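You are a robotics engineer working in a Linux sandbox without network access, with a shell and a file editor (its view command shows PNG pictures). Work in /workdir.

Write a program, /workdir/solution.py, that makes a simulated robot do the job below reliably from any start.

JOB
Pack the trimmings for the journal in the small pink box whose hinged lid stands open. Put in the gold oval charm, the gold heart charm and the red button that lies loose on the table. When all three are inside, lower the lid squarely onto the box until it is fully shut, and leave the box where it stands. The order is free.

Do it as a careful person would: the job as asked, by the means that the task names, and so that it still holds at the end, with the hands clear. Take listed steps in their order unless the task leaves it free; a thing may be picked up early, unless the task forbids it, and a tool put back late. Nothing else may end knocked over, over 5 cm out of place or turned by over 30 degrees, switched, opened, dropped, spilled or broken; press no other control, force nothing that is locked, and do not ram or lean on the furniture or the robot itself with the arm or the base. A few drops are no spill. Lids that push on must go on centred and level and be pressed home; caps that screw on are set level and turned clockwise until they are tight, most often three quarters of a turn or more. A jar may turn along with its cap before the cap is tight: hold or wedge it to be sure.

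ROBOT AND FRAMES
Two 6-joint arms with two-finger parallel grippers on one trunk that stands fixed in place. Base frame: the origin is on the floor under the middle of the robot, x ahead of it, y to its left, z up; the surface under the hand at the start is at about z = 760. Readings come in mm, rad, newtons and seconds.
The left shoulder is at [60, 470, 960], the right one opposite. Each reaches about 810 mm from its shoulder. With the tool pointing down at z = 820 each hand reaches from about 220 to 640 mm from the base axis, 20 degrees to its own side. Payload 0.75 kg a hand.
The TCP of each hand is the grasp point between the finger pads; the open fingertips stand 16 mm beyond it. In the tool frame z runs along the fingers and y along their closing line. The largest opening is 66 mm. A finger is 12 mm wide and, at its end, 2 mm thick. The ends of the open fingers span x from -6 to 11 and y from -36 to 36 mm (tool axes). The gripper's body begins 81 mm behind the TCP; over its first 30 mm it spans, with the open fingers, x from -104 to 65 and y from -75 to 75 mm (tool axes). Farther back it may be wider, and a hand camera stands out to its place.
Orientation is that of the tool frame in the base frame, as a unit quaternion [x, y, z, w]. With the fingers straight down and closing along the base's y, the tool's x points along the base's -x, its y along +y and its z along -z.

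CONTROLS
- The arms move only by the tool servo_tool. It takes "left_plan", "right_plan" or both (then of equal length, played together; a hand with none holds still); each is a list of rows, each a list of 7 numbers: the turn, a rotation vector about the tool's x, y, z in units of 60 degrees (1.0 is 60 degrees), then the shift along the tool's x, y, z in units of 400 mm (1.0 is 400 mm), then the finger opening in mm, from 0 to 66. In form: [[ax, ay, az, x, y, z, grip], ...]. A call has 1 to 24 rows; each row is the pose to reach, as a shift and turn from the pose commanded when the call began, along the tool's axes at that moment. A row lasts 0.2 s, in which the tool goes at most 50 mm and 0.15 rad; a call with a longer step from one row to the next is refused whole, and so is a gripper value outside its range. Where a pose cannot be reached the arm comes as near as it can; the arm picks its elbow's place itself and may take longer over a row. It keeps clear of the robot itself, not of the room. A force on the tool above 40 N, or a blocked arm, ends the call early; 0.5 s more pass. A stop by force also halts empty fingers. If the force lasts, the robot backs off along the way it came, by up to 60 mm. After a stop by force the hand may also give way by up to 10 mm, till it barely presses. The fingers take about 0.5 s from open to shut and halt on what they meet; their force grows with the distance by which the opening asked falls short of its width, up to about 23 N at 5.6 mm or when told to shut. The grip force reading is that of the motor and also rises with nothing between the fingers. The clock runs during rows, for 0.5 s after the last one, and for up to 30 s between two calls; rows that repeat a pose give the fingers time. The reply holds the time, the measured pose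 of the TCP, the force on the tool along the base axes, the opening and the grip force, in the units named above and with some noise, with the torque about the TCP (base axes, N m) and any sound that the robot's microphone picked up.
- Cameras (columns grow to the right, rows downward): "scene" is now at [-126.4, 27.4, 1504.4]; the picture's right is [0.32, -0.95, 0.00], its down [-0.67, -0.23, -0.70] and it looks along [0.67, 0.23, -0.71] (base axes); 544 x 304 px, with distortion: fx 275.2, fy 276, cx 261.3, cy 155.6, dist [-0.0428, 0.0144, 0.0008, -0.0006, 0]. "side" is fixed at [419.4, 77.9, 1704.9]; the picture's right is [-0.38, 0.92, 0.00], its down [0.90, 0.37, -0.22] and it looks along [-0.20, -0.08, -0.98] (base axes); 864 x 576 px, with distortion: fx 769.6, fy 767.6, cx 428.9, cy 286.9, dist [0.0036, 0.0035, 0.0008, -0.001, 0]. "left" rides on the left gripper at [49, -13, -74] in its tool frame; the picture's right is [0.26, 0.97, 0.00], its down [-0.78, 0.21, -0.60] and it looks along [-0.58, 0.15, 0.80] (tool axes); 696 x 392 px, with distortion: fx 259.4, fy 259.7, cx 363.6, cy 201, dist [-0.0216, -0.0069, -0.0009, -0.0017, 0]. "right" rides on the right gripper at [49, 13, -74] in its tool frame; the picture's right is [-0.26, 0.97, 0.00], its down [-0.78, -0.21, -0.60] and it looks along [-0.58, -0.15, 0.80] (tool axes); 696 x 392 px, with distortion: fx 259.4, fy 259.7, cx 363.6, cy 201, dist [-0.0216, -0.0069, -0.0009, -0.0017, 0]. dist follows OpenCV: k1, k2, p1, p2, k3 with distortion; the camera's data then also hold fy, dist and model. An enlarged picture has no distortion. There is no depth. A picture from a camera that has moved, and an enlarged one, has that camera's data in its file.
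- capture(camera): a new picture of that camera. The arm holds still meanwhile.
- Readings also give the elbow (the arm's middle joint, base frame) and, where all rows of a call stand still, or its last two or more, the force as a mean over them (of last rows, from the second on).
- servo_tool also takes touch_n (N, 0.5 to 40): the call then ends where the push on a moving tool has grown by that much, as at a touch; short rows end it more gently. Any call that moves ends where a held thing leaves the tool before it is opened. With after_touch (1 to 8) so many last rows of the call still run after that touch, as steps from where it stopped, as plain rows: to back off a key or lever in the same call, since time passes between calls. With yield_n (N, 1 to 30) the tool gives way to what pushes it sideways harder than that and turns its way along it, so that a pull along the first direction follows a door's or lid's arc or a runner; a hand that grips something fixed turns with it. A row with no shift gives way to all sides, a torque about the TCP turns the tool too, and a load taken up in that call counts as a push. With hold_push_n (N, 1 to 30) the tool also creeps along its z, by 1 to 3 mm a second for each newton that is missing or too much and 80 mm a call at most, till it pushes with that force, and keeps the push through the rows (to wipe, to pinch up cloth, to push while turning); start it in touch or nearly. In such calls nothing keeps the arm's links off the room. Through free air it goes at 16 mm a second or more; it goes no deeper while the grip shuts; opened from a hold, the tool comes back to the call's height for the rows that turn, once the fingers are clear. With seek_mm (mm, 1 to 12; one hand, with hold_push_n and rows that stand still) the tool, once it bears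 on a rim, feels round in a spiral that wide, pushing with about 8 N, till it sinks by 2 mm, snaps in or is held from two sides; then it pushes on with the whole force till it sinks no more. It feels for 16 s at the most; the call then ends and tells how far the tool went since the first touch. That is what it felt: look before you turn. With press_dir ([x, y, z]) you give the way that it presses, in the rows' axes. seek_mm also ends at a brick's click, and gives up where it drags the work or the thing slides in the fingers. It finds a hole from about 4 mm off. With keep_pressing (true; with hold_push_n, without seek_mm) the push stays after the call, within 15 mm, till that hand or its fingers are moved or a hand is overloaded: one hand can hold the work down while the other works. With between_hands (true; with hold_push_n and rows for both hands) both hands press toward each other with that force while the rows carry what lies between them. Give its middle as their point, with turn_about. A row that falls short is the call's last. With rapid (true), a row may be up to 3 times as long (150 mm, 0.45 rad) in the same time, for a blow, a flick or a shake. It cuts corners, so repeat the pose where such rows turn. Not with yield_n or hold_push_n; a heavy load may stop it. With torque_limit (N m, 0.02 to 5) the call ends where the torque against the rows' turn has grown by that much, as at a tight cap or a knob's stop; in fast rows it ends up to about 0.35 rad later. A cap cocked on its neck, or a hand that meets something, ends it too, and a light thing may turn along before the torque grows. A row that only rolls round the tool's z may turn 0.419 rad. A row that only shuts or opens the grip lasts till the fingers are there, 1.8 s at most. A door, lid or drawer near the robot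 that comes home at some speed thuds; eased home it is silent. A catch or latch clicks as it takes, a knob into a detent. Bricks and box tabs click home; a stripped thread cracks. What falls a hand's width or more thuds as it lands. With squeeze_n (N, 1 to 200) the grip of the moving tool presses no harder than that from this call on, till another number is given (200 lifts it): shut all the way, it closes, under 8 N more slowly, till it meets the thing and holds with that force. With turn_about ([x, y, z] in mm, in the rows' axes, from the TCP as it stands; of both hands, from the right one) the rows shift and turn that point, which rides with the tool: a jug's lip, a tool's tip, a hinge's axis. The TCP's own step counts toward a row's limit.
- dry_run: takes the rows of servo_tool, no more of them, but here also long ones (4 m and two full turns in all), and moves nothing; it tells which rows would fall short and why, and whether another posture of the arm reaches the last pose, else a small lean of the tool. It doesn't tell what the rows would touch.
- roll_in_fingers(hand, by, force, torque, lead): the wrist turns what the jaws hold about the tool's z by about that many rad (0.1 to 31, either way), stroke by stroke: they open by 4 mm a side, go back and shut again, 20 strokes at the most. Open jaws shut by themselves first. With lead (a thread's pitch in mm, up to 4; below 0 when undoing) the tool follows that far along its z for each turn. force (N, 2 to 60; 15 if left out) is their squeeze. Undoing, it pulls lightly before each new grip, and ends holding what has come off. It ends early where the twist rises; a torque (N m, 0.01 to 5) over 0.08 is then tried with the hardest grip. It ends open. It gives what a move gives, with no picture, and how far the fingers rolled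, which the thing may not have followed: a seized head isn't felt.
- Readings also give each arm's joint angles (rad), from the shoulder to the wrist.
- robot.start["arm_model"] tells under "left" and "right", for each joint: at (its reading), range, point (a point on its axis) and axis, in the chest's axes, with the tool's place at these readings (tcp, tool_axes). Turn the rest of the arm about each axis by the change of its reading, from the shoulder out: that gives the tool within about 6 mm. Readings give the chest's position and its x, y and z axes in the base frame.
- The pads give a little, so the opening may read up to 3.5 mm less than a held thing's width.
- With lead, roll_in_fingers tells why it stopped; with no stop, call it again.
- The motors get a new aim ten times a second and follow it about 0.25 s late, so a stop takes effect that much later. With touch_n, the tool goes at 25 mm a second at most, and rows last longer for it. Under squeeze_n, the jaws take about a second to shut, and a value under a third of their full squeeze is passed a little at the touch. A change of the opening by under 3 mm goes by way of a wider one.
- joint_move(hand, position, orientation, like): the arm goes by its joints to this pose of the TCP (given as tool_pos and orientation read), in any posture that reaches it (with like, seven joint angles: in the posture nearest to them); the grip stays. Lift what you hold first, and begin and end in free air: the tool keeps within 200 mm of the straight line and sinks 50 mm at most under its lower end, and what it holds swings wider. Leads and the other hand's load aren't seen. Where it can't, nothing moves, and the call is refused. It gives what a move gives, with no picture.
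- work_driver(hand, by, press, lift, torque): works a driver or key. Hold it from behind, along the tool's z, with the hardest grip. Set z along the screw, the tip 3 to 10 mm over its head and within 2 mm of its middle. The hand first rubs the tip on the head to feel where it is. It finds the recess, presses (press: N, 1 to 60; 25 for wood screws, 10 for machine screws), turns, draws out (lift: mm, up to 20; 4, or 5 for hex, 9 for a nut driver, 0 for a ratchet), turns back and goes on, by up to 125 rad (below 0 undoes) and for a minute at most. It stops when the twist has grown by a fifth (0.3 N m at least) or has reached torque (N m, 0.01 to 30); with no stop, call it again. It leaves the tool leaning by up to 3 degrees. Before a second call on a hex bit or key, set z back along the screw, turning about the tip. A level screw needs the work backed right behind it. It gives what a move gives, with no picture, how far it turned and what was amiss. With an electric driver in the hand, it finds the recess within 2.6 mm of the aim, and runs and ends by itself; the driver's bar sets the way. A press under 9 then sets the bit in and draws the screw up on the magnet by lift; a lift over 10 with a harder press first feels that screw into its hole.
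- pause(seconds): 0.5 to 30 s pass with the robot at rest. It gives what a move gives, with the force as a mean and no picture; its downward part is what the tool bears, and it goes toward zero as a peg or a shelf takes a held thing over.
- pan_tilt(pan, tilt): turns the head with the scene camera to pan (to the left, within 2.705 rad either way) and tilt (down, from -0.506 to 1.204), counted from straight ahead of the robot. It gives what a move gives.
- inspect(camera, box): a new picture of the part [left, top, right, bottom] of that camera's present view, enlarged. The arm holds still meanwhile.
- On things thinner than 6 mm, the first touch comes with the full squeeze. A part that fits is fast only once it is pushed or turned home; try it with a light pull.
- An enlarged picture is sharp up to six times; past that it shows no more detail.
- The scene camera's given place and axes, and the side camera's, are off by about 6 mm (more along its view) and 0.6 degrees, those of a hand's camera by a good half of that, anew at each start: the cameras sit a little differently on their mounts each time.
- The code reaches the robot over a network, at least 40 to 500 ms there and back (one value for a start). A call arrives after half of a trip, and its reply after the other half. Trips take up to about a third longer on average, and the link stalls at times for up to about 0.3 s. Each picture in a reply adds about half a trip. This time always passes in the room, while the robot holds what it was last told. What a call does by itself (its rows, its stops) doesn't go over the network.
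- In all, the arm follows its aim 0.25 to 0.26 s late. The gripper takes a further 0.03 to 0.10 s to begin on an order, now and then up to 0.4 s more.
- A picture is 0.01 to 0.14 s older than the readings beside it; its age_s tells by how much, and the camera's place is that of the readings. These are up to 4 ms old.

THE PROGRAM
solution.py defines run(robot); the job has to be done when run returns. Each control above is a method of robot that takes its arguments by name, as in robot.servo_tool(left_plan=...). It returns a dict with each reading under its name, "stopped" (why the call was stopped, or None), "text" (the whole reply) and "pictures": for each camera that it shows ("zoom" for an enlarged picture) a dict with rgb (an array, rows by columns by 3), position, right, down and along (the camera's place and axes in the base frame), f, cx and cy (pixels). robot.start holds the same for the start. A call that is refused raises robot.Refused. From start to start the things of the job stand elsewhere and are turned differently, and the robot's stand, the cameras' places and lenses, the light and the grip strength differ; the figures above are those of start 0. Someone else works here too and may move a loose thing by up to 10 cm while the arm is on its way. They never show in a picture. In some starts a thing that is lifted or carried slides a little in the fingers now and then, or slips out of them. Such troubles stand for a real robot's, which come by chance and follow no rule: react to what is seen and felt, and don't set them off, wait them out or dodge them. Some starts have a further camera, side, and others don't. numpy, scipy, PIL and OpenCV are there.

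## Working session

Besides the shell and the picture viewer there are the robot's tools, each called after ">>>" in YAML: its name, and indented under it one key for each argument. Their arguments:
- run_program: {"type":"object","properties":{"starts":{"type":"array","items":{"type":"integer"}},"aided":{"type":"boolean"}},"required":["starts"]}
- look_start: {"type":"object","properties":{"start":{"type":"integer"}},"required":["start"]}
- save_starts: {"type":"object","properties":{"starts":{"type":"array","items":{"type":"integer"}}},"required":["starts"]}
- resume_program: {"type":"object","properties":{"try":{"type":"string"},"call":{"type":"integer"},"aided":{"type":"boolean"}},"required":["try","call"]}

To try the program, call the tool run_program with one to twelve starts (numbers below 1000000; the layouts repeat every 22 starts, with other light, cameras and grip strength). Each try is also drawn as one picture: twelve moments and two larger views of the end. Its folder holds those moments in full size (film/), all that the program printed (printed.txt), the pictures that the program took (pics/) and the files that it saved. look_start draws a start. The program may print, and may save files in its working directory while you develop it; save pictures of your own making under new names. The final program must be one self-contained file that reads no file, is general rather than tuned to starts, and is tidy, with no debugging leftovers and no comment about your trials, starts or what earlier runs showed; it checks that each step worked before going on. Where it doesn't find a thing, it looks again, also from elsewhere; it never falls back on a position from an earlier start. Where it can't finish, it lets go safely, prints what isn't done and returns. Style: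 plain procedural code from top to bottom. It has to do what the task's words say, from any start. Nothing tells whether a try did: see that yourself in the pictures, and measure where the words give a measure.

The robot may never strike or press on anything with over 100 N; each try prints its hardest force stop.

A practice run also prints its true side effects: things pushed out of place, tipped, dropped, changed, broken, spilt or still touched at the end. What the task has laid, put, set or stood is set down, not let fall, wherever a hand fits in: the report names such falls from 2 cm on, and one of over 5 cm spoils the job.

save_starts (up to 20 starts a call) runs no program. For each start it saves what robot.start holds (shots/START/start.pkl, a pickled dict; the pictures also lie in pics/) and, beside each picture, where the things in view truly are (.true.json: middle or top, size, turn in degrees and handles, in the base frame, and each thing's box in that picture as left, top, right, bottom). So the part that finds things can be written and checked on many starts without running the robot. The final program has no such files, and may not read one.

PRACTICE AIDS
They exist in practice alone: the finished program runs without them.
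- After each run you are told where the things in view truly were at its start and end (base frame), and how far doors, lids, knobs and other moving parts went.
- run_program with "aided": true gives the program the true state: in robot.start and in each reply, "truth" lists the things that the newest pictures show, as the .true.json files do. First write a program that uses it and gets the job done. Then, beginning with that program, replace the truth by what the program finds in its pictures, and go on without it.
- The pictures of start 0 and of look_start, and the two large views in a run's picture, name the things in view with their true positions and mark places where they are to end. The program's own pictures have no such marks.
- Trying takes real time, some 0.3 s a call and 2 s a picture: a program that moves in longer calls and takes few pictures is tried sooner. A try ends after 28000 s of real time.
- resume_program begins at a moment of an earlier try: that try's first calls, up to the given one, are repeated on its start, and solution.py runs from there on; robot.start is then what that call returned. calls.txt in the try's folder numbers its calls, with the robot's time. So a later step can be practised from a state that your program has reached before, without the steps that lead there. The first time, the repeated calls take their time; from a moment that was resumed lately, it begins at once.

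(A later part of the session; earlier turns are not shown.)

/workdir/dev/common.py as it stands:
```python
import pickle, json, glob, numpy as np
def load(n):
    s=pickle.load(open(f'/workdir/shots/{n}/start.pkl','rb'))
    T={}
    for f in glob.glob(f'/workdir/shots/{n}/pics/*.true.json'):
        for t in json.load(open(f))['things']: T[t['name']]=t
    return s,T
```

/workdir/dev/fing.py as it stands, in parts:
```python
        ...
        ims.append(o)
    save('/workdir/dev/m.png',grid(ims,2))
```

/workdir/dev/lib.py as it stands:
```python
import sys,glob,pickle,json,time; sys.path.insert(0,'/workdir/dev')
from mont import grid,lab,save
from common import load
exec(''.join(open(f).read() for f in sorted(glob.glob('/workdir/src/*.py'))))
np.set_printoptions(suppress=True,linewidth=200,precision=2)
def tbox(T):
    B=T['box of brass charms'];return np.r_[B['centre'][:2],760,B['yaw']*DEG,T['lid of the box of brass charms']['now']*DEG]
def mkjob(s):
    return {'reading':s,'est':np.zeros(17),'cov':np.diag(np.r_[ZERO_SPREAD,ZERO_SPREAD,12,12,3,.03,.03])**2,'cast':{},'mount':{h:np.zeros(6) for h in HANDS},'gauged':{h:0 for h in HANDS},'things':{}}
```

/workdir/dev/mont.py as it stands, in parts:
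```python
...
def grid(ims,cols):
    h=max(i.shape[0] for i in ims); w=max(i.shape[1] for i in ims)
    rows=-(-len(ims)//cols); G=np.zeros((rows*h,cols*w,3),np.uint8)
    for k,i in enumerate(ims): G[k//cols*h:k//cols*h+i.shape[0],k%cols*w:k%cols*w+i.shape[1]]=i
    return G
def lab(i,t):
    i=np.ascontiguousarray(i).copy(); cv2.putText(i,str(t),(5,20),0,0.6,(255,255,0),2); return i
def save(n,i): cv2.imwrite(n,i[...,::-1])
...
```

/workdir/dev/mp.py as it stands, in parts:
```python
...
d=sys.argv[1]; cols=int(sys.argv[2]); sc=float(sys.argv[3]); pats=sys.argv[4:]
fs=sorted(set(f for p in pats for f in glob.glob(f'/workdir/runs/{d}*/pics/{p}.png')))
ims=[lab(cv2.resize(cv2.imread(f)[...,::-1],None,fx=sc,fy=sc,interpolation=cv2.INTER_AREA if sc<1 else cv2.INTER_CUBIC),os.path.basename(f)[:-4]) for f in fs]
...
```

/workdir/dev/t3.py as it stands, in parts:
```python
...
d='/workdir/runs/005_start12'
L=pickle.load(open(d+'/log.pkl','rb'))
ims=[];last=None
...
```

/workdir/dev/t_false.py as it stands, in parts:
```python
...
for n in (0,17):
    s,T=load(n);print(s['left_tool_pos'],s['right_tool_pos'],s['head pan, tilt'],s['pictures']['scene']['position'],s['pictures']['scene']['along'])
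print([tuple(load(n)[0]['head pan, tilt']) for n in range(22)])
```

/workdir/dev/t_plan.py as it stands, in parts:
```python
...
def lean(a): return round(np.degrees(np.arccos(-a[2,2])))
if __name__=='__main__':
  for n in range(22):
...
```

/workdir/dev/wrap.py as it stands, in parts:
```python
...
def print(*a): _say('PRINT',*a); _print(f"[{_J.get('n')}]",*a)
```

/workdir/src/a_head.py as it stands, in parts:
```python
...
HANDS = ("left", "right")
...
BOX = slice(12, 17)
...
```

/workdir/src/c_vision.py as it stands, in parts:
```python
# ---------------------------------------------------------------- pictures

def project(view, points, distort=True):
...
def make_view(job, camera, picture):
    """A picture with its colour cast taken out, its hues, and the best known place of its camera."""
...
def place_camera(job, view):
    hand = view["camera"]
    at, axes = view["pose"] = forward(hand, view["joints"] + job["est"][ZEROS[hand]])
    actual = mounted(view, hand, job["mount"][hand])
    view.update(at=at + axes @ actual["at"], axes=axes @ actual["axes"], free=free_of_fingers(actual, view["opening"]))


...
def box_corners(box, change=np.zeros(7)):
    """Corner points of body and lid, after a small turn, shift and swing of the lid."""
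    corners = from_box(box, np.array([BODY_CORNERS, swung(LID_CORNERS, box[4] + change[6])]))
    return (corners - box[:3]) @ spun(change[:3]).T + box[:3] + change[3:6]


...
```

>>> run_program:
  starts: [0,7,12]
  aided: true

```text
start 0: the program ran to its end; ended at 257 s after 145 calls; force stops 0; side effects: none; picture: runs/006_start0/film.png
truly, at the start (base frame, mm): oval charm middle [373.0, 187.0, 761.0], turned -171.0 degrees; box of brass charms middle [414.0, -7.0, 778.0], turned 68.0 degrees; heart charm middle [461.0, -195.0, 761.0], turned 48.0 degrees; button middle [404.0, -151.0, 762.0], turned 116.0 degrees; lid of the box of brass charms middle [359.0, 16.0, 842.0], turned to 105.0 degrees (shut 0.0, open 105.0); square acrylic block middle [552.0, -172.0, 770.0], turned -77.0 degrees; long lettering stamp middle [552.0, -172.0, 764.0], turned 103.0 degrees; ink pad lid middle [614.0, -278.0, 766.0], turned -4.0 degrees; pink ledger card middle [616.0, 33.0, 763.0], turned -82.0 degrees; black ink pad middle [659.0, -159.0, 771.0], turned -74.0 degrees; scrap paper sheet middle [656.0, 72.0, 763.0], its own corners [[522.0, 219.0, 763.0], [565.0, -104.0, 763.0], [789.0, -74.0, 763.0], [746.0, 249.0, 763.0]], 100% lying open; small monogram stamp middle [728.0, -199.0, 764.0], turned -106.0 degrees; grey pear stamp middle [740.0, -245.0, 765.0], turned -90.0 degrees
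truly, at the end (base frame, mm): oval charm middle [414.0, -37.0, 765.0], turned 80.0 degrees; box of brass charms middle [414.0, -7.0, 778.0], turned 68.0 degrees; heart charm middle [409.0, -9.0, 765.0], turned 151.0 degrees; button middle [411.0, 17.0, 766.0], turned 95.0 degrees; lid of the box of brass charms middle [359.0, 15.0, 842.0], turned to 105.0 degrees (shut 0.0, open 105.0); white tag middle [540.0, -610.0, 760.0], turned -96.0 degrees; heat tool switch middle [660.0, -621.0, 820.0], slid to 0.0 (shut 0.0, open 12.0); heat tool cord middle [462.0, -796.0, 765.0]; heat tool middle [660.0, -608.0, 788.0], turned -90.0 degrees; kraft backing card middle [535.0, -750.0, 760.0], turned -86.0 degrees; ink pad lid middle [614.0, -278.0, 766.0], turned -4.0 degrees
truly, parts that move: lid of the box of brass charms turns from 0 (shut) to 105 (open) degrees: 105 at the start, 105 to 105 on the way, 105 at the end; heat tool switch slides from 0 (shut) to 12 (open) mm: 0 at the start, 0 to 0 on the way, 0 at the end
[67] Trying again: the heart charm is not where it was seen
[145] The trimmings are in the box and its lid is shut.

start 7: the program ran to its end; ended at 236 s after 135 calls; force stops 0; side effects: none; picture: runs/006_start7/film.png
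truly, at the start (base frame, mm): oval charm middle [471.0, 14.0, 761.0], turned -103.0 degrees; box of brass charms middle [349.0, 73.0, 778.0], turned -23.0 degrees; heart charm middle [436.0, -87.0, 761.0], turned 38.0 degrees; button middle [384.0, -136.0, 762.0], turned 1.0 degrees; lid of the box of brass charms middle [372.0, 128.0, 842.0], turned to 105.0 degrees (shut 0.0, open 105.0); square acrylic block middle [552.0, -222.0, 770.0], turned -77.0 degrees; long lettering stamp middle [552.0, -222.0, 764.0], turned 103.0 degrees; pink ledger card middle [615.0, -17.0, 763.0], turned -82.0 degrees; black ink pad middle [659.0, -209.0, 771.0], turned -74.0 degrees; ink pad lid middle [614.0, -328.0, 766.0], turned -4.0 degrees
truly, at the end (base frame, mm): oval charm middle [361.0, 82.0, 765.0], turned -18.0 degrees; box of brass charms middle [351.0, 78.0, 778.0], turned -23.0 degrees; heart charm middle [334.0, 94.0, 765.0], turned -100.0 degrees; button middle [384.0, 78.0, 766.0], turned -27.0 degrees; lid of the box of brass charms middle [350.0, 75.0, 799.0], turned to -0.0 degrees (shut 0.0, open 105.0); white tag middle [540.0, -660.0, 760.0], turned -96.0 degrees; ink pad lid middle [614.0, -328.0, 766.0], turned -4.0 degrees; square acrylic block middle [552.0, -222.0, 770.0], turned -77.0 degrees; long lettering stamp middle [552.0, -222.0, 764.0], turned 103.0 degrees; manila tag middle [535.0, 755.0, 760.0], turned -82.0 degrees
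truly, parts that move: lid of the box of brass charms turns from 0 (shut) to 105 (open) degrees: 105 at the start, -0 to 105 on the way, -0 at the end; heat tool switch slides from 0 (shut) to 12 (open) mm: 0 at the start, 0 to 0 on the way, 0 at the end
[135] The trimmings are in the box and its lid is shut.

start 12: the program ran to its end; ended at 1283 s after 596 calls; force stops 0; side effects: none; picture: runs/006_start12/film.png
truly, at the start (base frame, mm): oval charm middle [337.0, 162.0, 761.0], turned -87.0 degrees; box of brass charms middle [366.0, 72.0, 778.0], turned 16.0 degrees; heart charm middle [365.0, -160.0, 761.0], turned -55.0 degrees; button middle [409.0, -134.0, 762.0], turned 34.0 degrees; lid of the box of brass charms middle [349.0, 129.0, 842.0], turned to 105.0 degrees (shut 0.0, open 105.0); square acrylic block middle [552.0, -172.0, 770.0], turned -77.0 degrees; long lettering stamp middle [552.0, -172.0, 764.0], turned 103.0 degrees; ink pad lid middle [614.0, -278.0, 766.0], turned -4.0 degrees; pink ledger card middle [616.0, 33.0, 763.0], turned -82.0 degrees; black ink pad middle [659.0, -159.0, 771.0], turned -74.0 degrees; scrap paper sheet middle [656.0, 72.0, 763.0], its own corners [[522.0, 219.0, 763.0], [565.0, -104.0, 763.0], [789.0, -74.0, 763.0], [746.0, 249.0, 763.0]], 100% lying open
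truly, at the end (base frame, mm): oval charm middle [337.0, 162.0, 761.0], turned -87.0 degrees; box of brass charms middle [366.0, 72.0, 778.0], turned 16.0 degrees; heart charm middle [365.0, -160.0, 761.0], turned -55.0 degrees; button middle [409.0, -134.0, 762.0], turned 34.0 degrees; lid of the box of brass charms middle [349.0, 129.0, 842.0], turned to 105.0 degrees (shut 0.0, open 105.0); white tag middle [540.0, -610.0, 760.0], turned -96.0 degrees; heat tool switch middle [660.0, -621.0, 820.0], slid to 0.0 (shut 0.0, open 12.0); ink pad lid middle [614.0, -278.0, 766.0], turned -4.0 degrees; heat tool middle [660.0, -608.0, 788.0], turned -90.0 degrees; kraft backing card middle [535.0, -750.0, 760.0], turned -86.0 degrees; heat tool cord middle [462.0, -796.0, 765.0]
truly, parts that move: lid of the box of brass charms turns from 0 (shut) to 105 (open) degrees: 105 at the start, 105 to 105 on the way, 105 at the end; heat tool switch slides from 0 (shut) to 12 (open) mm: 0 at the start, 0 to 0 on the way, 0 at the end
[23] Trying again: the oval charm is not where it was seen
[38] Trying again: the oval charm is not where it was seen
[53] Trying again: the oval charm is not where it was seen
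[68] Trying again: the oval charm is not where it was seen
[83] Trying again: the oval charm is not where it was seen
[98] Trying again: the oval charm is not where it was seen
[113] Trying again: the oval charm is not where it was seen
[128] Trying again: the oval charm is not where it was seen
[143] Trying again: the oval charm is not where it was seen
[158] Trying again: the oval charm is not where it was seen
[173] Trying again: the oval charm is not where it was seen
[188] Trying again: the oval charm is not where it was seen
[203] Trying again: the oval charm is not where it was seen
[218] Trying again: the oval charm is not where it was seen
[233] Trying again: the oval charm is not where it was seen
[248] Trying again: the oval charm is not where it was seen
[263] Trying again: the oval charm is not where it was seen
[278] Trying again: the oval charm is not where it was seen
[293] Trying again: the oval charm is not where it was seen
[308] Trying again: the oval charm is not where it was seen
[323] Trying again: the oval charm is not where it was seen
[338] Trying again: the oval charm is not where it was seen
[353] Trying again: the oval charm is not where it was seen
[368] Trying again: the oval charm is not where it was seen
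[383] Trying again: the oval charm is not where it was seen
[398] Trying again: the oval charm is not where it was seen
[413] Trying again: the oval charm is not where it was seen
[428] Trying again: the oval charm is not where it was seen
[443] Trying again: the oval charm is not where it was seen
[458] Trying again: the oval charm is not where it was seen
[473] Trying again: the oval charm is not where it was seen
[488] Trying again: the oval charm is not where it was seen
[503] Trying again: the oval charm is not where it was seen
[518] Trying again: the oval charm is not where it was seen
[533] Trying again: the oval charm is not where it was seen
[548] Trying again: the oval charm is not where it was seen
[563] Trying again: the oval charm is not where it was seen
[578] Trying again: the oval charm is not where it was seen
[593] Trying again: the oval charm is not where it was seen
[596] Not done: the oval charm is not in the box, the heart charm is not in the box, the button is not in the box, the lid is not shut
```

```bash
cd /workdir && cut -c1-230 runs/006_start0/trace.txt | sed -n '1,75p'; echo ...; cut -c1-230 runs/006_start0/trace.txt | tail -32
```

```text
[1] find_box>park l 16 tip(box) [-76.3 509.9 263.5] err [ 1.6  0.2 -1.3] dq [-15.2   7.3  -2.1  18.   -2.9 -18.7] F [14.5, -0.8, 3.8] g 66.0 clr 221 lid 105.0
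[2] find_box>park r 14 tip(box) [ -76.8 -445.7  263.4] err [ 1.6  0.7 -1.4] dq [ -8.2   3.1   2.   14.2  -8.6 -12.5] F [14.5, -0.6, 5.3] g 66.0 clr 219 lid 105.0
[4]    plan_drop left 10.6 33 [-24.4 -11.8  14. ] 2.2s
[4]    plan_drop right 0.9 17 [2.8 9.1 8. ] 0.3s
[4]    plan_pick left 0.6 0 38.0
[4]    plan_pick right inf 40 48.0
[5] pick_up>bring_in>go_to_see>travel l 17 tip(box) [  7.1  23.5 167.7] err [-1.1  0.1  1. ] dq [ 2.4 -8.  11.5 -2.8 -8.4 20.4] F [-13.5, 20.4, -3.1] g 66.0 clr 42 lid 105.0
[8] pick_up>bring_in>go_to_see>travel l 22 tip(box) [ -2.2  20.2 166.5] err [ 1.6 -1.4  1.5] dq [-1.5  0.6 -5.4  1.3 -4.7 -1.6] F [-16.8, 28.1, -7.8] g 66.0 clr 36 lid 105.0
[10] pick_up>bring_in>go_to_see>travel l 8 tip(box) [ 37.2  41.1 163.4] err [-1.6 -0.4  0.8] dq [ 1.8 -4.3  4.9  3.4 -2.7 -3.4] F [13.7, -18.4, 0.5] g 66.0 clr 29 lid 105.0
[14] pick_up>bring_in>go_to_see>travel l 43 tip(box) [ -7.2  26.3 166.7] err [ 0.1 -0.3  2.8] dq [ 2.5 -3.8 -1.2 -6.4  0.7  5.7] F [-16.8, 29.8, -7.9] g 66.0 clr 49 lid 105.0
[15]    gauge {'loose': True} True share 1.0 [407.  -13.2 759.8  66.  105.3] [-0.5 -0.1  0.   3.4  0.7  1.7]
[15]    gauge {'loose': False} True share 0.99 [407.3 -14.  760.   66.6 105.2] [-0.5 -0.1 -0.1  3.3  0.8  2.3]
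[15]    gauge {'loose': False} True share 1.0 [406.7 -13.3 760.   67.1 105. ] [-0.4 -0.1 -0.1  3.3  1.   2.9]
[15]    gauge {'loose': False} True share 0.99 [406.7 -14.1 760.3  66.8 105.1] [-0.5 -0.1 -0.2  3.4  1.   2.7]
[15]    seen left hear [ 449.6 -198.6] [23.5 19. ] m0.6;
[15]    seen left oval [366.6 180.8] [28.9 18.5] m0.1;
[15]    seen left oval [366.9 181. ] [28.4 18.2] m0.0;
[15]    seen left butt [ 393.6 -158. ] [20.9 20.4] m0.2;
[16] pick_up>travel l 11 tip(box) [155.3 112.4 163.9] err [ 1.  -2.  -1.1] dq [-1.2  5.2 -4.   5.9 -5.1 -3.6] F [14.3, -14.9, 0.6] g 66.0 clr 94 lid 105.0
[17]    gauge {} True share 0.91 [407.3 -14.  760.3  67.2 105. ] [-0.4 -0.  -0.3  3.3  1.   3. ]
[17]    seen left oval [369.6 180.4] [27.7 18.3] m0.1; butt [ 397.8 -159.7] [19.9 17.1] m2.1;
[17]    plan_pick left 0.6 0 39.0
[19] pick_up>travel l 32 tip(box) [165.5 111.  155.1] err [-0.5  1.2  5.1] dq [ -0.8 -14.7   4.1  -0.7   2.6   6.3] F [9.7, -10.7, 0.3] g 39.0 clr 106 lid 105.0
[20] pick_up>travel>glide l 6 tip(box) [164.  109.3  72.2] err [ 0.5 -0.9  2.2] dq [ 1.1 -4.9 -0.4 -1.  -1.   0.5] F [3.7, -2.1, 7.0] g 39.0 clr 51 lid 105.0
[21]    gauge {} None share None [407.3 -14.  760.3  67.2 105. ] [-0.4 -0.  -0.3  3.3  1.   3. ]
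[21]    seen left oval [367.9 180.9] [27.7 17.8] m0.0;
[22] pick_up>glide l 6 tip(box) [164.3 112.5  27.9] err [-0.5 -0.  -0.1] dq [ 0.2  1.  -1.7  1.9  4.1 -8.2] F [1.1, -3.2, 4.7] g 39.0 clr 41 lid 105.0
[23]    gauge {} None share None [407.3 -14.  760.3  67.2 105. ] [-0.4 -0.  -0.3  3.3  1.   3. ]
[23]    seen left oval [368.1 180.5] [27.8 17.7] m0.0;
[24] pick_up>glide l 3 tip(box) [163.7 111.1   8.5] err [ 0.3 -0.4  0.5] dq [-1.5 -1.5  0.5  4.5 -1.7 -9.5] F [4.1, -3.0, 6.2] g 39.0 clr 41 lid 105.0
[25]    gauge {} None share None [407.3 -14.  760.3  67.2 105. ] [-0.4 -0.  -0.3  3.3  1.   3. ]
[25]    seen left oval [368.3 180.5] [28.4 17.8] m0.1;
[26] pick_up>glide l 1 tip(box) [163.6 112.5   3.3] err [-1.1 -0.1  0.3] dq [ 0.4 -1.6  1.7  3.9  1.5  1.7] F [3.4, -3.0, 6.1] g 39.0 clr 42 lid 105.0
[27] pick_up>touch_down l (array([-0. , -0. , -2.5]),) tip(box) [163.6 112.9   0.4] F [1.3, -0.4, 9.1] g 39.0 0.2
[28] pick_up>touch_down l (array([-0. , -0. , -2.5]),) tip(box) [163.7 112.6   0.3] F [0.0, 1.6, 13.4] g 38.5 0.1
[29]    gauge {} None share None [407.3 -14.  760.3  67.2 105. ] [-0.4 -0.  -0.3  3.3  1.   3. ]
[29]    seen left oval [368.3 180.7] [28.5 18. ] m0.1;
[30] pick_up l (0,) tip(box) [164.5 110.3   0.3] F [2.8, 0.9, 11.9] g 16.8 22.5
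[31] pick_up>rise>glide l 2 tip(box) [162.2 111.6  21.6] err [-2.  -1.7 -0.4] dq [ 5.1  0.3  1.1  2.8 -1.3  1. ] F [-1.9, 2.0, -9.8] g 16.8 clr 40 lid 105.0
[31]    plan_drop left 10.3 34 [-25.6  -8.9  14.7] 1.8s
[31]    plan_carry 18 0.3s
[32] put_down l 6 tip(box) [131.4  35.7  33.6] err [-0.4 -1.3  3.5] dq [ 0.3 -5.  -3.   5.5  7.   1.8] F [-16.9, 13.0, 1.7] g 16.8 clr 23 lid 105.0
[33] put_down l 6 tip(box) [ 83.3 -11.4  49.4] err [ 0.   0.4 -0.6] dq [ 1.3 -1.   2.4 -5.4 -2.6  3. ] F [-22.7, 18.7, 1.4] g 16.8 clr 22 lid 105.0
[34] put_down l 6 tip(box) [  2.8 -15.5  52. ] err [ 0.5  0.9 -0.4] dq [-0.2 -7.3 13.9 -3.8 -9.7 -3.5] F [-21.8, 21.0, 1.5] g 16.8 clr 23 lid 105.0
[35]    gauge {} True share 0.65 [406.2 -13.  760.6  67.2 105.4] [-0.5 -0.2 -0.   3.4  1.   3.1]
[36] put_down>glide l 4 tip(box) [-11.6 -17.5  42.6] err [ 3.6 -3.7  3.9] dq [ -1.2   6.8 -23.7   5.8  -0.8  -3.9] F [0.1, 0.9, 4.5] g 16.8 clr 17 lid 105.0
[37] put_down>glide l 4 tip(box) [-18.   -8.7  20.6] err [-1.3  1.6 -4.1] dq [-0.5  5.3  3.1 -0.3  1.7  6.2] F [-17.8, 19.1, 4.3] g 16.8 clr 10 lid 105.0
[38] put_down>glide l 2 tip(box) [-26.5 -11.1  18.8] err [ 1.3 -2.2  3.1] dq [  1.9   6.9 -25.3  -5.1  10.6  10.1] F [-10.8, 11.1, 3.7] g 16.8 clr 8 lid 105.0
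[39] put_down l (26,) tip(box) [-26.9 -12.1  16.7] F [10.6, -9.7, 2.4] g 25.8 0.0
[40] put_down>rise>glide l 5 tip(box) [  9.  -19.4  71. ] err [-0.2  0.4  1. ] dq [-0.1 -4.2  4.4 -0.8 -0.5 -2.9] F [26.2, -24.0, -6.0] g 25.8 clr 33 lid 105.0
[41] put_down l (66,) tip(box) [ 10.  -18.5  71. ] F [3.2, -4.5, -6.6] g 65.8 0.0
[42]    gauge {} True share 0.82 [406.2 -13.  760.6  67.3 105.6] [-0.5 -0.2  0.   3.4  1.   3.1]
[42]    seen left butt [ 395.3 -153.5] [21.3 20.2] m0.4; oval [406.2 -41.3] [26.6 17.3] m0.5; hear [ 448.5 -194.1] [22.2 16.9] m2.9;
[43] get_clear>rise>glide l 7 tip(box) [ 62.1 -28.7 145.7] err [-1.2  0.5 -4.3] dq [-0.   8.2 -0.5  1.9  4.3  0.5] F [-4.2, 2.8, -10.1] g 65.8 clr 85 lid 105.0
[43]    plan_pick left inf 40 41.0
[43]    plan_pick right 0.2 0 39.0
[44] pick_up>bring_in>park>rise>glide l 2 tip(box) [ 77.2 -32.4 172.2] err [-0.5 -0.8  2.2] dq [  1.9 -16.1  23.4  -1.6 -15.2  -0.1] F [-29.5, 19.9, -5.5] g 65.8 clr 101 lid 105.0
[46] pick_up>bring_in>park l 19 tip(box) [415.3 263.6 263.8] err [-0.9 -1.  -0.4] dq [-11.8  -4.4   5.4  19.3  -3.1 -13.5] F [13.6, -0.9, 7.0] g 65.8 clr 219 lid 105.0
[47] pick_up>bring_in>go_to_see>travel r 16 tip(box) [-12.4  -8.2 167.6] err [-0.7  0.6  1.5] dq [ 2.9  1.  -7.4 -3.8  7.3 16.2] F [-17.0, -20.8, -4.8] g 66.0 clr 61 lid 105.0
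[50] pick_up>bring_in>go_to_see>travel r 23 tip(box) [-34.8   6.6 163.5] err [ 1.9 -1.5 -0.3] dq [-2.2  2.1 -2.7 -6.2  3.3  4.4] F [15.3, 18.2, 1.9] g 66.0 clr 43 lid 105.0
[52] pick_up>bring_in>go_to_see>travel r 6 tip(box) [-18.  -28.4 167.8] err [ 1.2 -0.3  3.2] dq [ -1.2   1.7 -14.3  -1.8  10.   -4.1] F [-24.1, -21.9, -7.5] g 66.0 clr 80 lid 105.0
[56] pick_up>bring_in>go_to_see>travel r 47 tip(box) [-33.2  15.5 162.6] err [ 0.3 -0.2 -0.8] dq [ 0.4  1.3  0.6 -3.  -1.1 -1.7] F [13.8, 19.3, 0.7] g 66.0 clr 44 lid 105.0
[57]    gauge {'loose': True} True share 1.0 [409.4  -7.4 760.5  66.2 105.1] [-0.  -0.1  0.1  0.4  0.9 -0. ]
[57]    gauge {'loose': False} True share 1.0 [411.6  -7.6 760.4  66.  105.2] [ 0.1 -0.  -0.1 -0.   0.7  0.3]
[57]    gauge {'loose': False} True share 0.97 [413.8  -6.4 760.7  67.4 105.3] [ 0.1  0.  -0.1 -0.3  0.3 -1.2]
[57]    gauge {'loose': False} True share 1.0 [412.4  -6.5 760.6  67.7 105.1] [ 0.  -0.  -0.  -0.1  0.5 -1.5]
[57]    seen right oval [412.4 -36.1] [26.2 16.8] m0.7;
[57]    seen right oval [412.3 -37.2] [26.8 16.6] m0.4; hear [ 457.2 -193.3] [24.  18.5] m1.0; butt [ 402.4 -151.7] [20.2 18.9] m1.1;
[57]    seen right oval [411.9 -37.4] [28.3 18.8] m0.1;
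[57]    seen right oval [411.9 -36.7] [26.8 17.2] m0.3; hear [ 456.6 -192.2] [24.6 19.3] m0.7;
[59] pick_up>travel r 11 tip(box) [-150.  -106.8  170.9] err [1.2 0.3 5.9] dq [-0.3 -9.2 -4.9 -1.5  2.1 -1.2] F [-0.4, 1.1, -5.7] g 66.0 clr 169 lid 105.0
[60]    gauge {} True share 0.97 [411.5  -7.3 760.6  67.6 105.1] [-0.  -0.   0.   0.1  0.6 -1.5]
[60]    seen right butt [ 400.5 -150.7] [20.1 19.7] m0.6; hear [ 454.9 -192.4] [24.5 18.9] m1.1; oval [410.7 -37.1] [24.6 16.4] m1.8;
[60]    plan_pick right 0.4 0 41.0
[61] pick_up>travel r 15 tip(box) [-150.1 -114.2  152. ] err [1.4 1.3 2. ] dq [-2.1 -3.6 -0.9  6.1 -6.9 -2.4] F [-9.9, -6.4, -0.2] g 41.0 clr 149 lid 105.0
...
[121] put_down>glide r 4 tip(box) [14.2  1.6 34.1] err [ 0.4 -0.4 -0.1] dq [-1.9 -0.7  2.8  3.7 -1.9  2.4] F [-16.5, -16.3, 3.8] g 20.5 clr 23 lid 105.0
[122] put_down>glide r 3 tip(box) [18.9  8.5 20.1] err [-0.9  0.4 -0.2] dq [ 2.1 -1.8  3.8 -1.2 -3.   1.8] F [-17.5, -17.4, 5.1] g 20.5 clr 19 lid 105.0
[123] put_down>glide r 2 tip(box) [21.6 12.1 11. ] err [-1.2  0.2 -0.3] dq [ 1.9  0.5 -0.6 -1.5  2.7 -1. ] F [-17.0, -19.2, 3.4] g 20.5 clr 14 lid 105.0
[124] put_down r (29,) tip(box) [21.3 12.5 11.3] F [-1.0, 0.0, 0.5] g 29.5 0.0
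[125] put_down>rise>glide r 5 tip(box) [  2.3 -11.6  69.4] err [ 1.1 -0.9 -0.6] dq [-1.2  3.  -5.2 -4.8  3.6 -7.7] F [19.0, 18.6, -5.7] g 29.5 clr 38 lid 105.0
[126] put_down r (66,) tip(box) [  1.  -12.   69.7] F [20.4, 20.3, -5.0] g 66.0 0.0
[127]    gauge {} True share 0.71 [411.3  -5.7 760.4  68.  105.2] [-0.   0.2 -0.2  0.3  0.6 -1.7]
[127]    seen right oval [411.9 -35.3] [26.9 17.2] m0.3; butt [408.7  18.4] [21.8 20.1] m0.9; hear [406.1  -9.5] [24.1 18.9] m1.1;
[128] get_clear>rise>glide r 6 tip(box) [-23.5 -41.6 148.8] err [-0.7  1.  -1.2] dq [-0.7 -1.1  8.7  9.1 -8.5 -2.3] F [-2.1, -0.2, -10.2] g 66.0 clr 99 lid 105.0
[128]    plan_lid left 6.5 [10. 40.  0.  0.]
[128]    plan_lid right 0.6 [ 20. -10.   0. -18.]
[129] lower_lid>check_contents>view_box>go_to_see>travel r 3 tip(box) [-20.7 -22.9 168.9] err [3.7 1.7 3.9] dq [ -2.5   0.9 -13.3  -0.8  -3.5  -3.1] F [18.7, 18.5, 2.0] g 66.0 clr 88 lid 105.0
[130]    gauge {} True share 1.0 [410.9  -6.2 759.9  67.8 105.1] [-0.   0.2 -0.2  0.3  0.5 -1.7]
[130]    seen right oval [411.3 -35.5] [26.4 16.5] m0.6; hear [405.5  -9.6] [23.6 18.8] m1.0; butt [408.1  18.3] [21.7 19.4] m1.5;
[131] lower_lid>travel r 10 tip(box) [-27.9  54.  170.1] err [-0.6 -0.3 -3.1] dq [ 3.1  3.   3.2 -7.  -2.3  4.3] F [19.3, 22.3, 1.5] g 40.0 clr 48 lid 105.0
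[132]    gauge {} True share 0.96 [410.7  -6.9 759.7  67.7 104.7] [-0.   0.2 -0.1  0.3  0.6 -1.6]
[132]    seen right oval [410.6 -35.6] [26.3 16.9] m0.6; hear [404.9  -9.7] [23.7 18.9] m0.9; butt [407.8  18.1] [21.1 19.3] m1.2;
[133] lower_lid>glide r 4 tip(box) [-20.9  62.7 148.8] err [1.  0.9 3.5] dq [ 1.2 -5.  -3.8 -4.1 -1.4  8.2] F [3.6, 3.4, 7.2] g 40.0 clr 28 lid 105.0
[134] lower_lid>glide r 4 tip(box) [-19.1  70.6 121.5] err [ 0.2 -1.3 -1.9] dq [-4.1  6.1 -3.4  5.7  8.2 -9.7] F [-4.1, -6.1, 3.0] g 40.0 clr 13 lid 105.0
[135] lower_lid r 6 tip(box) [-17.8  37.6 120.2] err [ 2.2 -0.7  1.2] dq [-1.5 -2.3 -1.3 -6.2 -1.9  0.6] F [-18.3, -18.9, -2.7] g 20.2 clr 18 lid 105.0
[136] lower_lid r 6 tip(box) [-18.7  15.1 111. ] err [-0.3 -0.6  0.8] dq [ 1.8 -1.6 -1.2 -6.3  4.1  3. ] F [-14.8, -15.3, 0.2] g 20.2 clr 38 lid 105.0
[137] lower_lid r 6 tip(box) [-17.9  -3.3  94.1] err [-0.3  0.2 -0.3] dq [-0.2  1.1 -0.3  2.7  0.5 -3.5] F [-18.6, -16.5, 0.6] g 24.2 clr 49 lid 105.0
[138] lower_lid r 6 tip(box) [-19.7 -16.2  72.3] err [ 1.6 -2.5 -2.6] dq [-3.3 -0.3  8.  -5.1 -6.8 -3.4] F [-13.3, -11.0, 1.8] g 36.2 clr 29 lid 105.0
[139] lower_lid r 6 tip(box) [-17.5 -17.4  53.1] err [ 2.4 -0.4  0.7] dq [ -3.    4.9 -12.1  -2.1   6.6   0.9] F [5.0, 4.6, 5.8] g 55.5 clr 7 lid 105.0
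[140] lower_lid r 6 tip(box) [-16.7 -27.5  56. ] err [0.6 1.2 3.5] dq [-0.1 -1.  -9.5  2.   7.4  7.8] F [-22.7, -17.9, 0.7] g 51.5 clr 14 lid 105.0
[141] lower_lid r 6 tip(box) [-16.7 -40.5  56.2] err [2.  0.6 2.9] dq [-0.2 -0.7 -9.9 -4.4  3.7 -0.6] F [-23.6, -19.3, -0.2] g 51.5 clr 25 lid 105.0
[142] lower_lid>view_box>go_to_see>travel>rise>glide r 7 tip(box) [-35.9 -74.  145.6] err [-0.4 -1.2 -4.4] dq [ -1.4  -3.5  21.6   0.  -13.1  -4.1] F [-23.4, -17.4, -4.9] g 51.5 clr 106 lid 105.0
[143] lower_lid>view_box>go_to_see>travel r 4 tip(box) [-18.6 -14.  165.3] err [-0.4  1.  -0.8] dq [ 1.3 -0.2  3.2  1.4 -5.7 -0.2] F [22.8, 24.3, 3.3] g 65.5 clr 120 lid 105.0
[144]    gauge {} True share 0.89 [410.9  -6.5 759.8  67.9 -15.4] [-0.   0.2 -0.1  0.3  0.6 -1.6]
[144]    seen right
[145] park r 15 tip(box) [-470.3  -99.5  264.7] err [ 1.6  0.2 -0.3] dq [-14.2  -1.4   2.3  19.  -10.4  -9.2] F [14.6, 0.5, 3.2] g 65.5 clr 220 lid 105.0
[145] PRINT The trimmings are in the box and its lid is shut.
```

```bash
cd /workdir && cut -c1-230 runs/006_start12/trace.txt | sed -n '14,42p'; ls runs/006_start12/pics | head -20 | tr '\n' ' '; cat > dev/lp.py <<'E'
# lp.py RUN COLS SCALE callnumbers... : pictures with model overlay
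from lib import *
def getlog(d): return pickle.load(open(glob.glob(f'/workdir/runs/{d}')[0]+'/log.pkl','rb'))
def replay(L,n):
    k,w,r,st=L[n];last=[x[2] for x in L[:n+1] if 'left_tool_pos' in x[2]][-1]
    job={'reading':last,'est':st['est'].copy(),'cov':st['cov'].copy(),'mount':st['mount'],'cast':dict(st['cast']),'things':dict(st['things']),'aim':st['aim']}
    p=list(r['pictures'].values())[0]
    return job,make_view(job,st['kw']['camera'],p),p
if __name__=='__main__':
    L=getlog(sys.argv[1]);ims=[];sc=float(sys.argv[3])
    ns=[n for a in sys.argv[4:] for n in (range(int(a.split('-')[0]),int(a.split('-')[-1])+1))]
    for n in ns:
        if n>=len(L) or not L[n][2].get('pictures') or 'camera' not in L[n][3]['kw']: continue
        job,v,p=replay(L,n);job['est']=L[min(n+1,len(L)-1)][3]['est']
        if v['camera'] in HANDS: place_camera(job,v)
        im=cv2.resize(p['rgb'],None,fx=sc,fy=sc)
        for s in project(v,box_corners(job['est'][BOX])):
            for q in s: cv2.circle(im,tuple(np.int32(np.clip(q*sc,-5000,5000))),1,(0,255,0),-1)
        ims.append(lab(im,f'{n} {v["camera"]}'))
    save('/workdir/dev/m.png',grid(ims,int(sys.argv[2])))
E
cd dev; python lp.py 006_start12 3 0.8 14-38
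```

```text
[14]    gauge {'loose': False} True share 1.0 [368.7  78.1 759.7  15.9 104.9] [ 0.2  0.1 -0.  -3.   0.4  1.9]
[14]    seen left butt [ 412.5 -126.7] [20.6 18.2] m1.9;
[14]    seen left
[14]    seen left
[14]    seen left hear [ 368.9 -153.1] [24.3 19.5] m0.3; butt [ 410.6 -128.6] [20.6 19.6] m0.6;
[15] pick_up>travel l 8 tip(box) [-13.   83.1 167.3] err [-0.1 -1.5  2.3] dq [ 2.2 -3.1 -3.7  0.6  1.   4.5] F [-0.6, -0.4, -7.7] g 66.0 clr 40 lid 105.0
[16]    gauge {} True share 0.94 [368.2  78.8 760.1  16.4 105.1] [ 0.2  0.1  0.1 -3.1  0.4  2.4]
[16]    seen left oval [339.1 167.5] [28.  18.6] m0.1; hear [ 371.4 -152.7] [19.  14.3] m5.5;
[16]    plan_pick left 13.3 30 48.0
[17] pick_up>travel l 8 tip(box) [ 21.8 170.2 150. ] err [ 1.8 -0.5  0. ] dq [-0.5  2.8 -2.8  2.2 -4.1 -1.4] F [11.9, -6.0, -1.2] g 48.0 clr 88 lid 105.0
[18] pick_up>travel>glide l 6 tip(box) [  7.8 126.8  69.9] err [ 0.6 -1.2 -2.4] dq [ -0.7  10.6  -3.   14.   -1.4 -13.2] F [-8.5, 6.7, 2.2] g 48.0 clr 43 lid 105.0
[19]    gauge {} True share 0.77 [368.3  78.2 758.8  17.5 105.3] [ 0.2  0.2  0.2 -3.   0.2  3.4]
[19]    seen left oval [338.5 168.3] [27.3 19.7] m1.5;
[20] pick_up>glide l 6 tip(box) [  1.7 106.6  32.3] err [-0.5  0.1  2.1] dq [  1.8  -6.6  -1.9 -21.    5.   26.4] F [-7.4, 7.6, 4.4] g 48.0 clr 24 lid 105.0
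[21]    gauge {} None share None [368.3  78.2 758.8  17.5 105.3] [ 0.2  0.2  0.2 -3.   0.2  3.4]
[21]    seen left oval [338.1 169.1] [26.4 18.8] m1.7;
[22] pick_up>glide l 4 tip(box) [-0.9 95.6 10.3] err [ 0.6 -0.3  0. ] dq [ -0.8   0.4   2.   15.4  -3.3 -15.5] F [-7.5, 7.5, 6.2] g 48.0 clr 17 lid 105.0
[23]    gauge {} None share None [368.3  78.2 758.8  17.5 105.3] [ 0.2  0.2  0.2 -3.   0.2  3.4]
[23]    seen left hear [338.1 169.7] [26.5 20. ] m2.0;
[23] PRINT Trying again: the oval charm is not where it was seen
[24] get_clear>rise>glide l 11 tip(box) [ 24.4 172.3 150.1] err [ 1.8 -0.7  0.1] dq [ 0.3  4.9 -6.5 -0.9 -0.   4.9] F [-1.2, -1.2, -10.0] g 48.0 clr 90 lid 105.0
[25] pick_up>search>overviews>park>rise>glide l 2 tip(box) [ 27.4 184.1 170.4] err [-0.6  0.6  0.4] dq [-2.4 -5.9  6.9  5.6 -4.  -9.7] F [0.2, -1.8, -9.0] g 48.0 clr 108 lid 105.0
[26] pick_up>search>overviews>park l 14 tip(box) [ 80.6 401.8 265. ] err [ 0.7  0.9 -1. ] dq [-9.2  7.1 -2.8  7.5  2.  -7.3] F [2.0, -0.7, -7.5] g 48.0 clr 219 lid 105.0
[29]    seen scene oval [336.5 166.6] [27.2 17.6] m0.1;
[29]    plan_pick left 13.6 30 48.0
[29]    plan_pick right 114.2 40 42.0
[30] pick_up>travel l 16 tip(box) [  0.7  88.4 162.9] err [ 2.3  2.1 -2.1] dq [ -0.2   0.6   6.7 -15.1  -9.6   6.9] F [-9.0, 10.4, -0.3] g 66.0 clr 35 lid 105.0
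[31]    gauge {} True share 0.99 [368.4  78.5 758.2  17.4 105. ] [ 0.2  0.2  0.2 -3.   0.2  3.2]
[31]    seen left oval [338.6 168.5] [27.5 18.3] m0.1; butt [ 416.9 -125.1] [20.1 17.3] m2.3;
000_left.json 000_left.png 000_right.json 000_right.png 000_scene.json 000_scene.png 000_side.json 000_side.png 004_scene.json 004_scene.png 005_side.json 005_side.png 008_left.json 008_left.png 010_left.json 010_left.png 013_left.json 013_left.png 019_left.json 019_left.png 
```

View /workdir/dev/m.png

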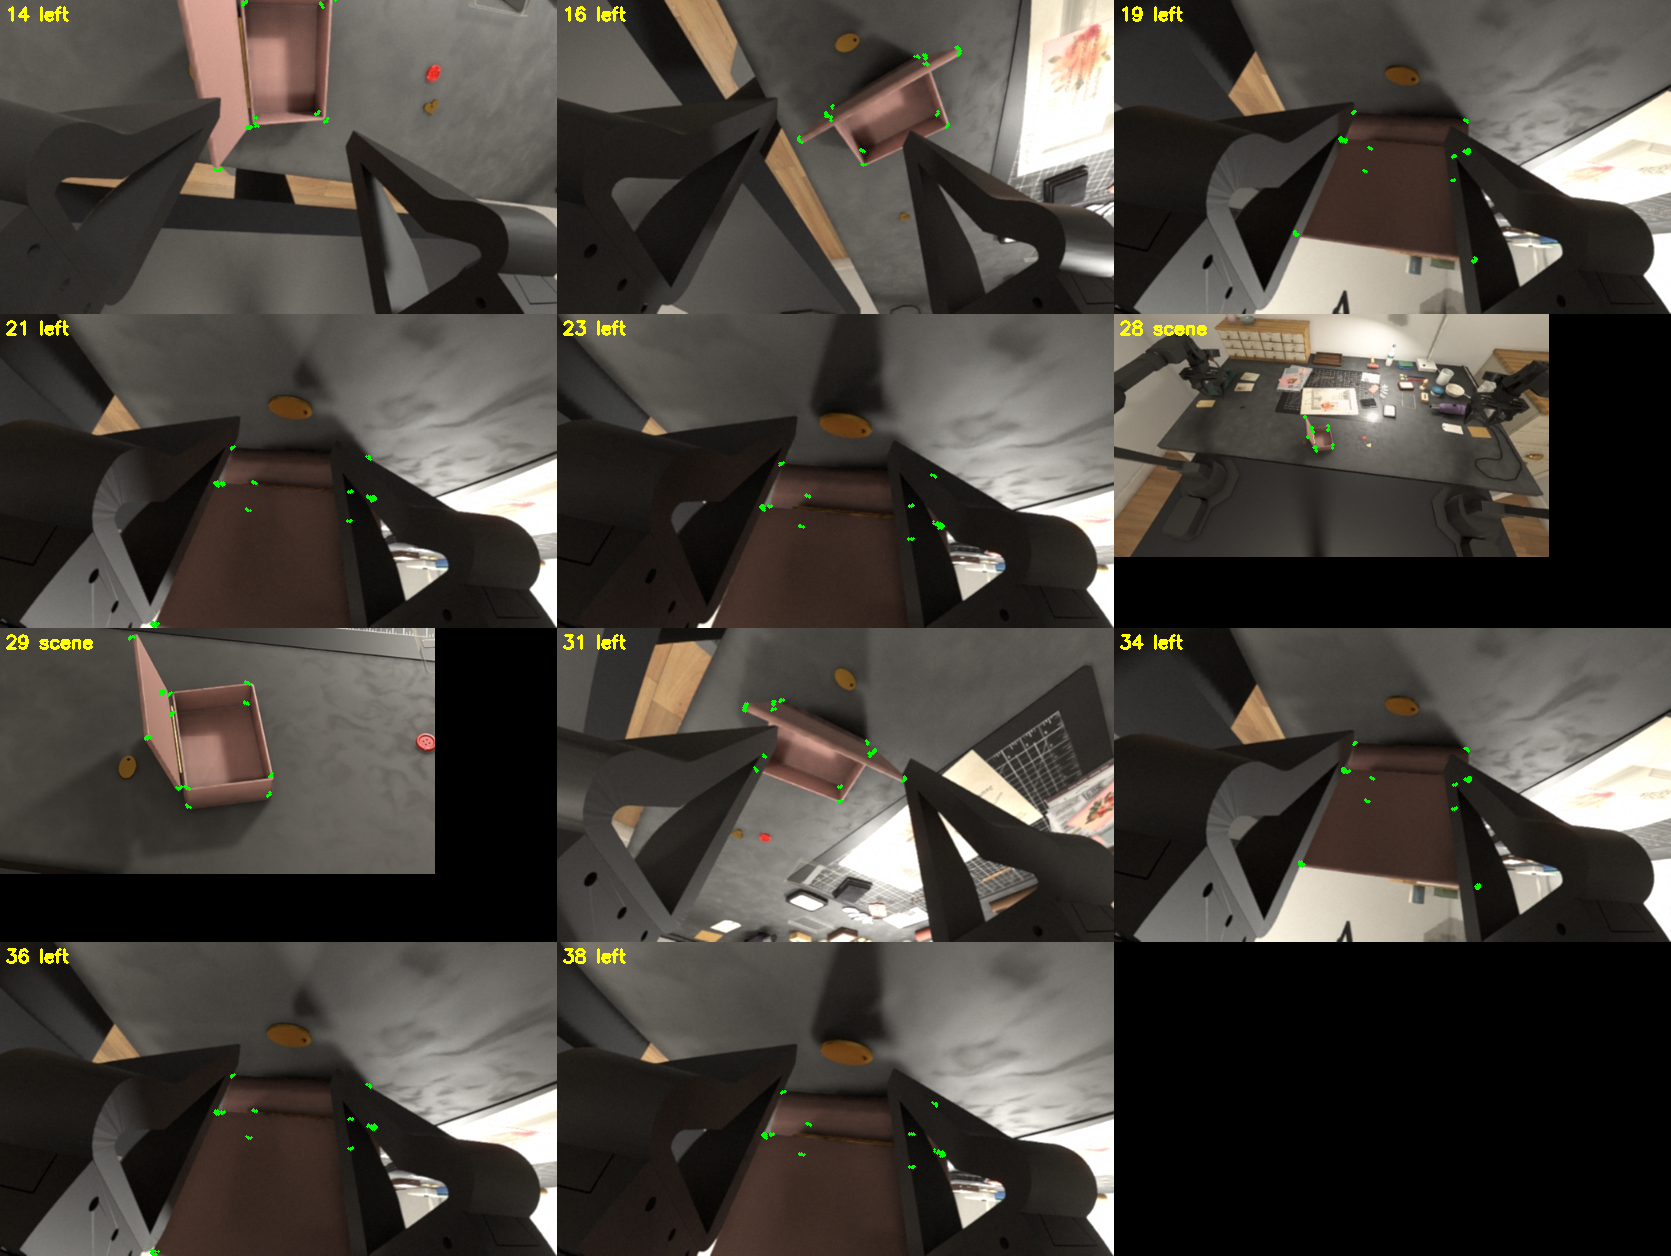

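```bash
cd /workdir && cut -c1-200 runs/006_start7/trace.txt | tail -24; grep -h TEXT runs/006*/trace.txt | head; grep -B8 'heart charm is not' runs/006_start0/trace.txt | grep seen; cd dev; python - <<'E'
from lp import *
L=getlog('006_start7');last=None
for n,(k,w,r,st) in enumerate(L):
    for t in r.get('truth') or []:
        if t['name']=='box of brass charms' and t['centre']!=last: last=t['centre'];print(n,w,last)
print(L[130][2]['text']); print([k for k in L[130][2]])
print(set(k for x in L for k in x[2])-set(L[130][2]))
E
```

```text
[117] lower_lid>bring_in>park r 24 tip(box) [ 190.5 -507.5  263.5] err [1.4 3.3 0.4] dq [-10.8  -0.2  -0.9  28.8  -5.2 -23.8] F [12.9, 1.5, 4.0] g 66.0 clr 222 lid 105.0
[118] lower_lid>check_contents>view_box>go_to_see>travel l 17 tip(box) [  5.   -3.5 166.1] err [0.9 3.6 1.1] dq [  0.5  -8.3  10.4 -14.7  -0.1  12.2] F [-10.9, 14.8, -2.2] g 65.8 clr 57 lid 105.0
[119]    gauge {} True share 1.0 [348.3  75.5 761.8 -22.8 104.5] [-0.3 -0.3 -0.3  0.6  0.9 -1.8]
[119]    seen left oval [359.9  80.9] [26.4 17. ] m0.5; butt [382.1  76.8] [19.7 19. ] m1.2; hear [334.7  91.5] [23.3 17.9] m2.1;
[120] lower_lid>travel l 6 tip(box) [  0.1  53.7 170. ] err [ 0.5  0.8 -2.5] dq [ 0.   1.8  6.5 -4.1 -6.   0.6] F [1.4, -0.8, 4.5] g 39.8 clr 49 lid 105.0
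[121]    gauge {} True share 0.99 [348.7  75.5 761.8 -22.8 104.5] [-0.2 -0.3 -0.3  0.6  0.9 -1.8]
[121]    seen left oval [359.3  81.3] [26.7 17.2] m0.4; butt [381.6  77.4] [20.9 19.3] m1.1;
[122] lower_lid>glide l 4 tip(box) [  0.8  62.3 144. ] err [ 0.5 -0.9 -0.4] dq [ 0.3  0.2  0.4 -0.  -5.4  1.1] F [1.4, -3.6, 6.0] g 39.8 clr 25 lid 105.0
[123] lower_lid>glide l 3 tip(box) [  0.8  70.9 122.8] err [ 0.7 -0.5  0.3] dq [-0.7 -3.3  3.5 -0.3 -7.7  3.6] F [1.6, -1.2, 6.1] g 39.8 clr 13 lid 105.0
[124] lower_lid l 6 tip(box) [ -0.3  40.4 115.1] err [-0.   0.8 -3. ] dq [-0.2  5.   2.9 -1.7 -2.4 -0.2] F [-10.1, 17.9, -1.0] g 20.0 clr 14 lid 88.7
[125] lower_lid l 6 tip(box) [  0.4  14.9 110.3] err [ 0.4 -0.2  1.1] dq [ 0.7 -0.1 -3.  -2.8  2.9  4.1] F [-10.7, 18.8, 0.1] g 20.0 clr 38 lid 62.7
[126] lower_lid l 6 tip(box) [ 0.2 -4.5 93.2] err [-0.1 -0.8 -0.3] dq [-0.5  0.1 -0.3  3.4 -3.  -0.7] F [-9.6, 18.1, 0.6] g 23.9 clr 51 lid 45.7
[127] lower_lid l 6 tip(box) [  3.  -14.7  75.6] err [ 2.4 -2.   1.6] dq [-0.1 -0.7 -5.2 -5.5 -5.6  0.8] F [-1.5, 2.6, 4.5] g 36.1 clr 34 lid 30.1
[128] lower_lid l 6 tip(box) [  1.4 -15.7  52.9] err [ 1.  -1.2  1.4] dq [ 0.2  0.5 -6.1 -1.9  1.6 -3.9] F [4.6, -9.9, -4.8] g 56.4 clr 7 lid 10.0
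[129] TEXT t: 222.4 left_tool_pos: [340.8, 42.5, 827.1] left_orientation: [0.183, 0.967, 0.17, 0.046] left_force: [-10.2, 21.7, 2.2] left_mean force: [-10.11, 22.22, 1.57] 
[129] lower_lid l 6 tip(box) [  1.5 -27.1  54.2] err [ 1.5 -0.3  2.6] dq [-0.6 -1.8 -5.2 -4.2  4.2  0.8] F [-10.2, 21.7, 2.2] g 52.3 clr 13 lid -0.0
[130] lower_lid l 6 tip(box) [ -0.6 -39.1  52.8] err [-0.7 -0.1  0.4] dq [ 2.7 -3.9  6.4 -3.7 -4.1  5.9] F [-10.3, 22.8, 2.5] g 52.3 clr 23 lid -0.0
[131] lower_lid>view_box>go_to_see>travel>rise>glide l 7 tip(box) [  0.6 -72.7 153.2] err [2.3 1.1 3.2] dq [-3.7 -3.5 -4.  -3.6  3.4 -8.6] F [-11.8, 29.5, -4.9] g 52.3 clr 113 lid -0.0
[132] lower_lid>view_box>go_to_see>travel l 8 tip(box) [  8.2  -3.5 162.7] err [ 1.3 -0.1 -2.3] dq [-1.4  5.4 -1.3 -1.4 -3.1  3.1] F [13.9, -21.5, 0.7] g 66.0 clr 121 lid -0.0
[133]    gauge {} True share 1.0 [348.7  77.5 761.7 -23.2  -0.8] [-0.1 -0.3 -0.3  0.7  0.9 -1.7]
[133]    seen left
[134] park>rise>glide l 1 tip(box) [  7.9  -6.8 171.7] err [-0.3  0.   1.7] dq [ 0.4 -4.1  1.3  0.3  0.   0.1] F [-0.1, -0.1, -7.9] g 66.0 clr 130 lid -0.0
[135] park l 17 tip(box) [-178.4  357.5  261.2] err [ 1.2  0.2 -1.9] dq [-16.5   3.1   3.8  19.9  -8.8  -9.3] F [14.6, -1.5, 3.4] g 66.0 clr 219 lid -0.0
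[135] PRINT The trimmings are in the box and its lid is shut.
[129] TEXT t: 222.4 left_tool_pos: [340.8, 42.5, 827.1] left_orientation: [0.183, 0.967, 0.17, 0.046] left_force: [-10.2, 21.7, 2.2] left_mean force: [-10.11, 22.22, 1.57] 
[63]    seen right hear [ 455.9 -192. ] [24.6 19.6] m0.5;
[65]    seen right hear [ 455.9 -192. ] [24.7 19.6] m0.6;
[67]    seen right oval [ 455.1 -191.4] [25.8 16.8] m1.3;
[67] PRINT Trying again: the heart charm is not where it was seen
0  [349.0, 73.0, 778.0]
128 lower_lid [351.0, 77.0, 778.0]
129 lower_lid [351.0, 78.0, 778.0]
t: 224.6
left_tool_pos: [334.2, 32.2, 825.7]
left_orientation: [0.183, 0.967, 0.17, 0.046]
left_force: [-10.3, 22.8, 2.5]
left_mean force: [-11.0, 23.11, 1.34]
left_torque: [-0.24, -0.18, -0.16]
left_grip_width: 52.3
left_finger_force: 0.1
left_joint angles: [1.117, 0.888, 0.0, 0.986, -0.276, 1.496, 0.796]
left_elbow: [179.2, 227.0, 1103.1]
right_tool_pos: [323.6, -470.6, 1040.5]
right_orientation: [-0.036, 0.999, 0.007, -0.01]
right_force: [3.6, 0.4, 0.2]
right_mean force: [4.13, 0.03, -0.06]
right_torque: [-0.04, -0.07, 0.02]
right_grip_width: 66.0
right_finger_force: 0.0
right_joint angles: [-0.012, -0.298, 0.0, 1.95, 0.014, 1.511, -0.086]
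right_elbow: [29.0, -469.9, 1264.0]
left joints allow a turn about the tool's z of: [3.84, -2.269]
chest position: [-0.1, 0.1, 959.8]
chest axes: [[1.0, 0.0, 0.0], [0.0, 1.0, 0.0], [0.0, 0.0, 1.0]]
head pan, tilt: [-0.152, 0.937]
['stopped', 'text', 't', 'left_tool_pos', 'left_orientation', 'left_force', 'left_mean force', 'left_torque', 'left_grip_width', 'left_finger_force', 'left_joint angles', 'left_elbow', 'right_tool_pos', 'right_orientation', 'right_force', 'right_mean force', 'right_torque', 'right_grip_width', 'right_finger_force', 'right_joint angles', 'right_elbow', "left joints allow a turn about the tool's z of", 'chest position', 'chest axes', 'head pan, tilt', 'truth', 'pictures']
{"right joints allow a turn about the tool's z of", 'heard', 'arm_model', 'taken'}
```

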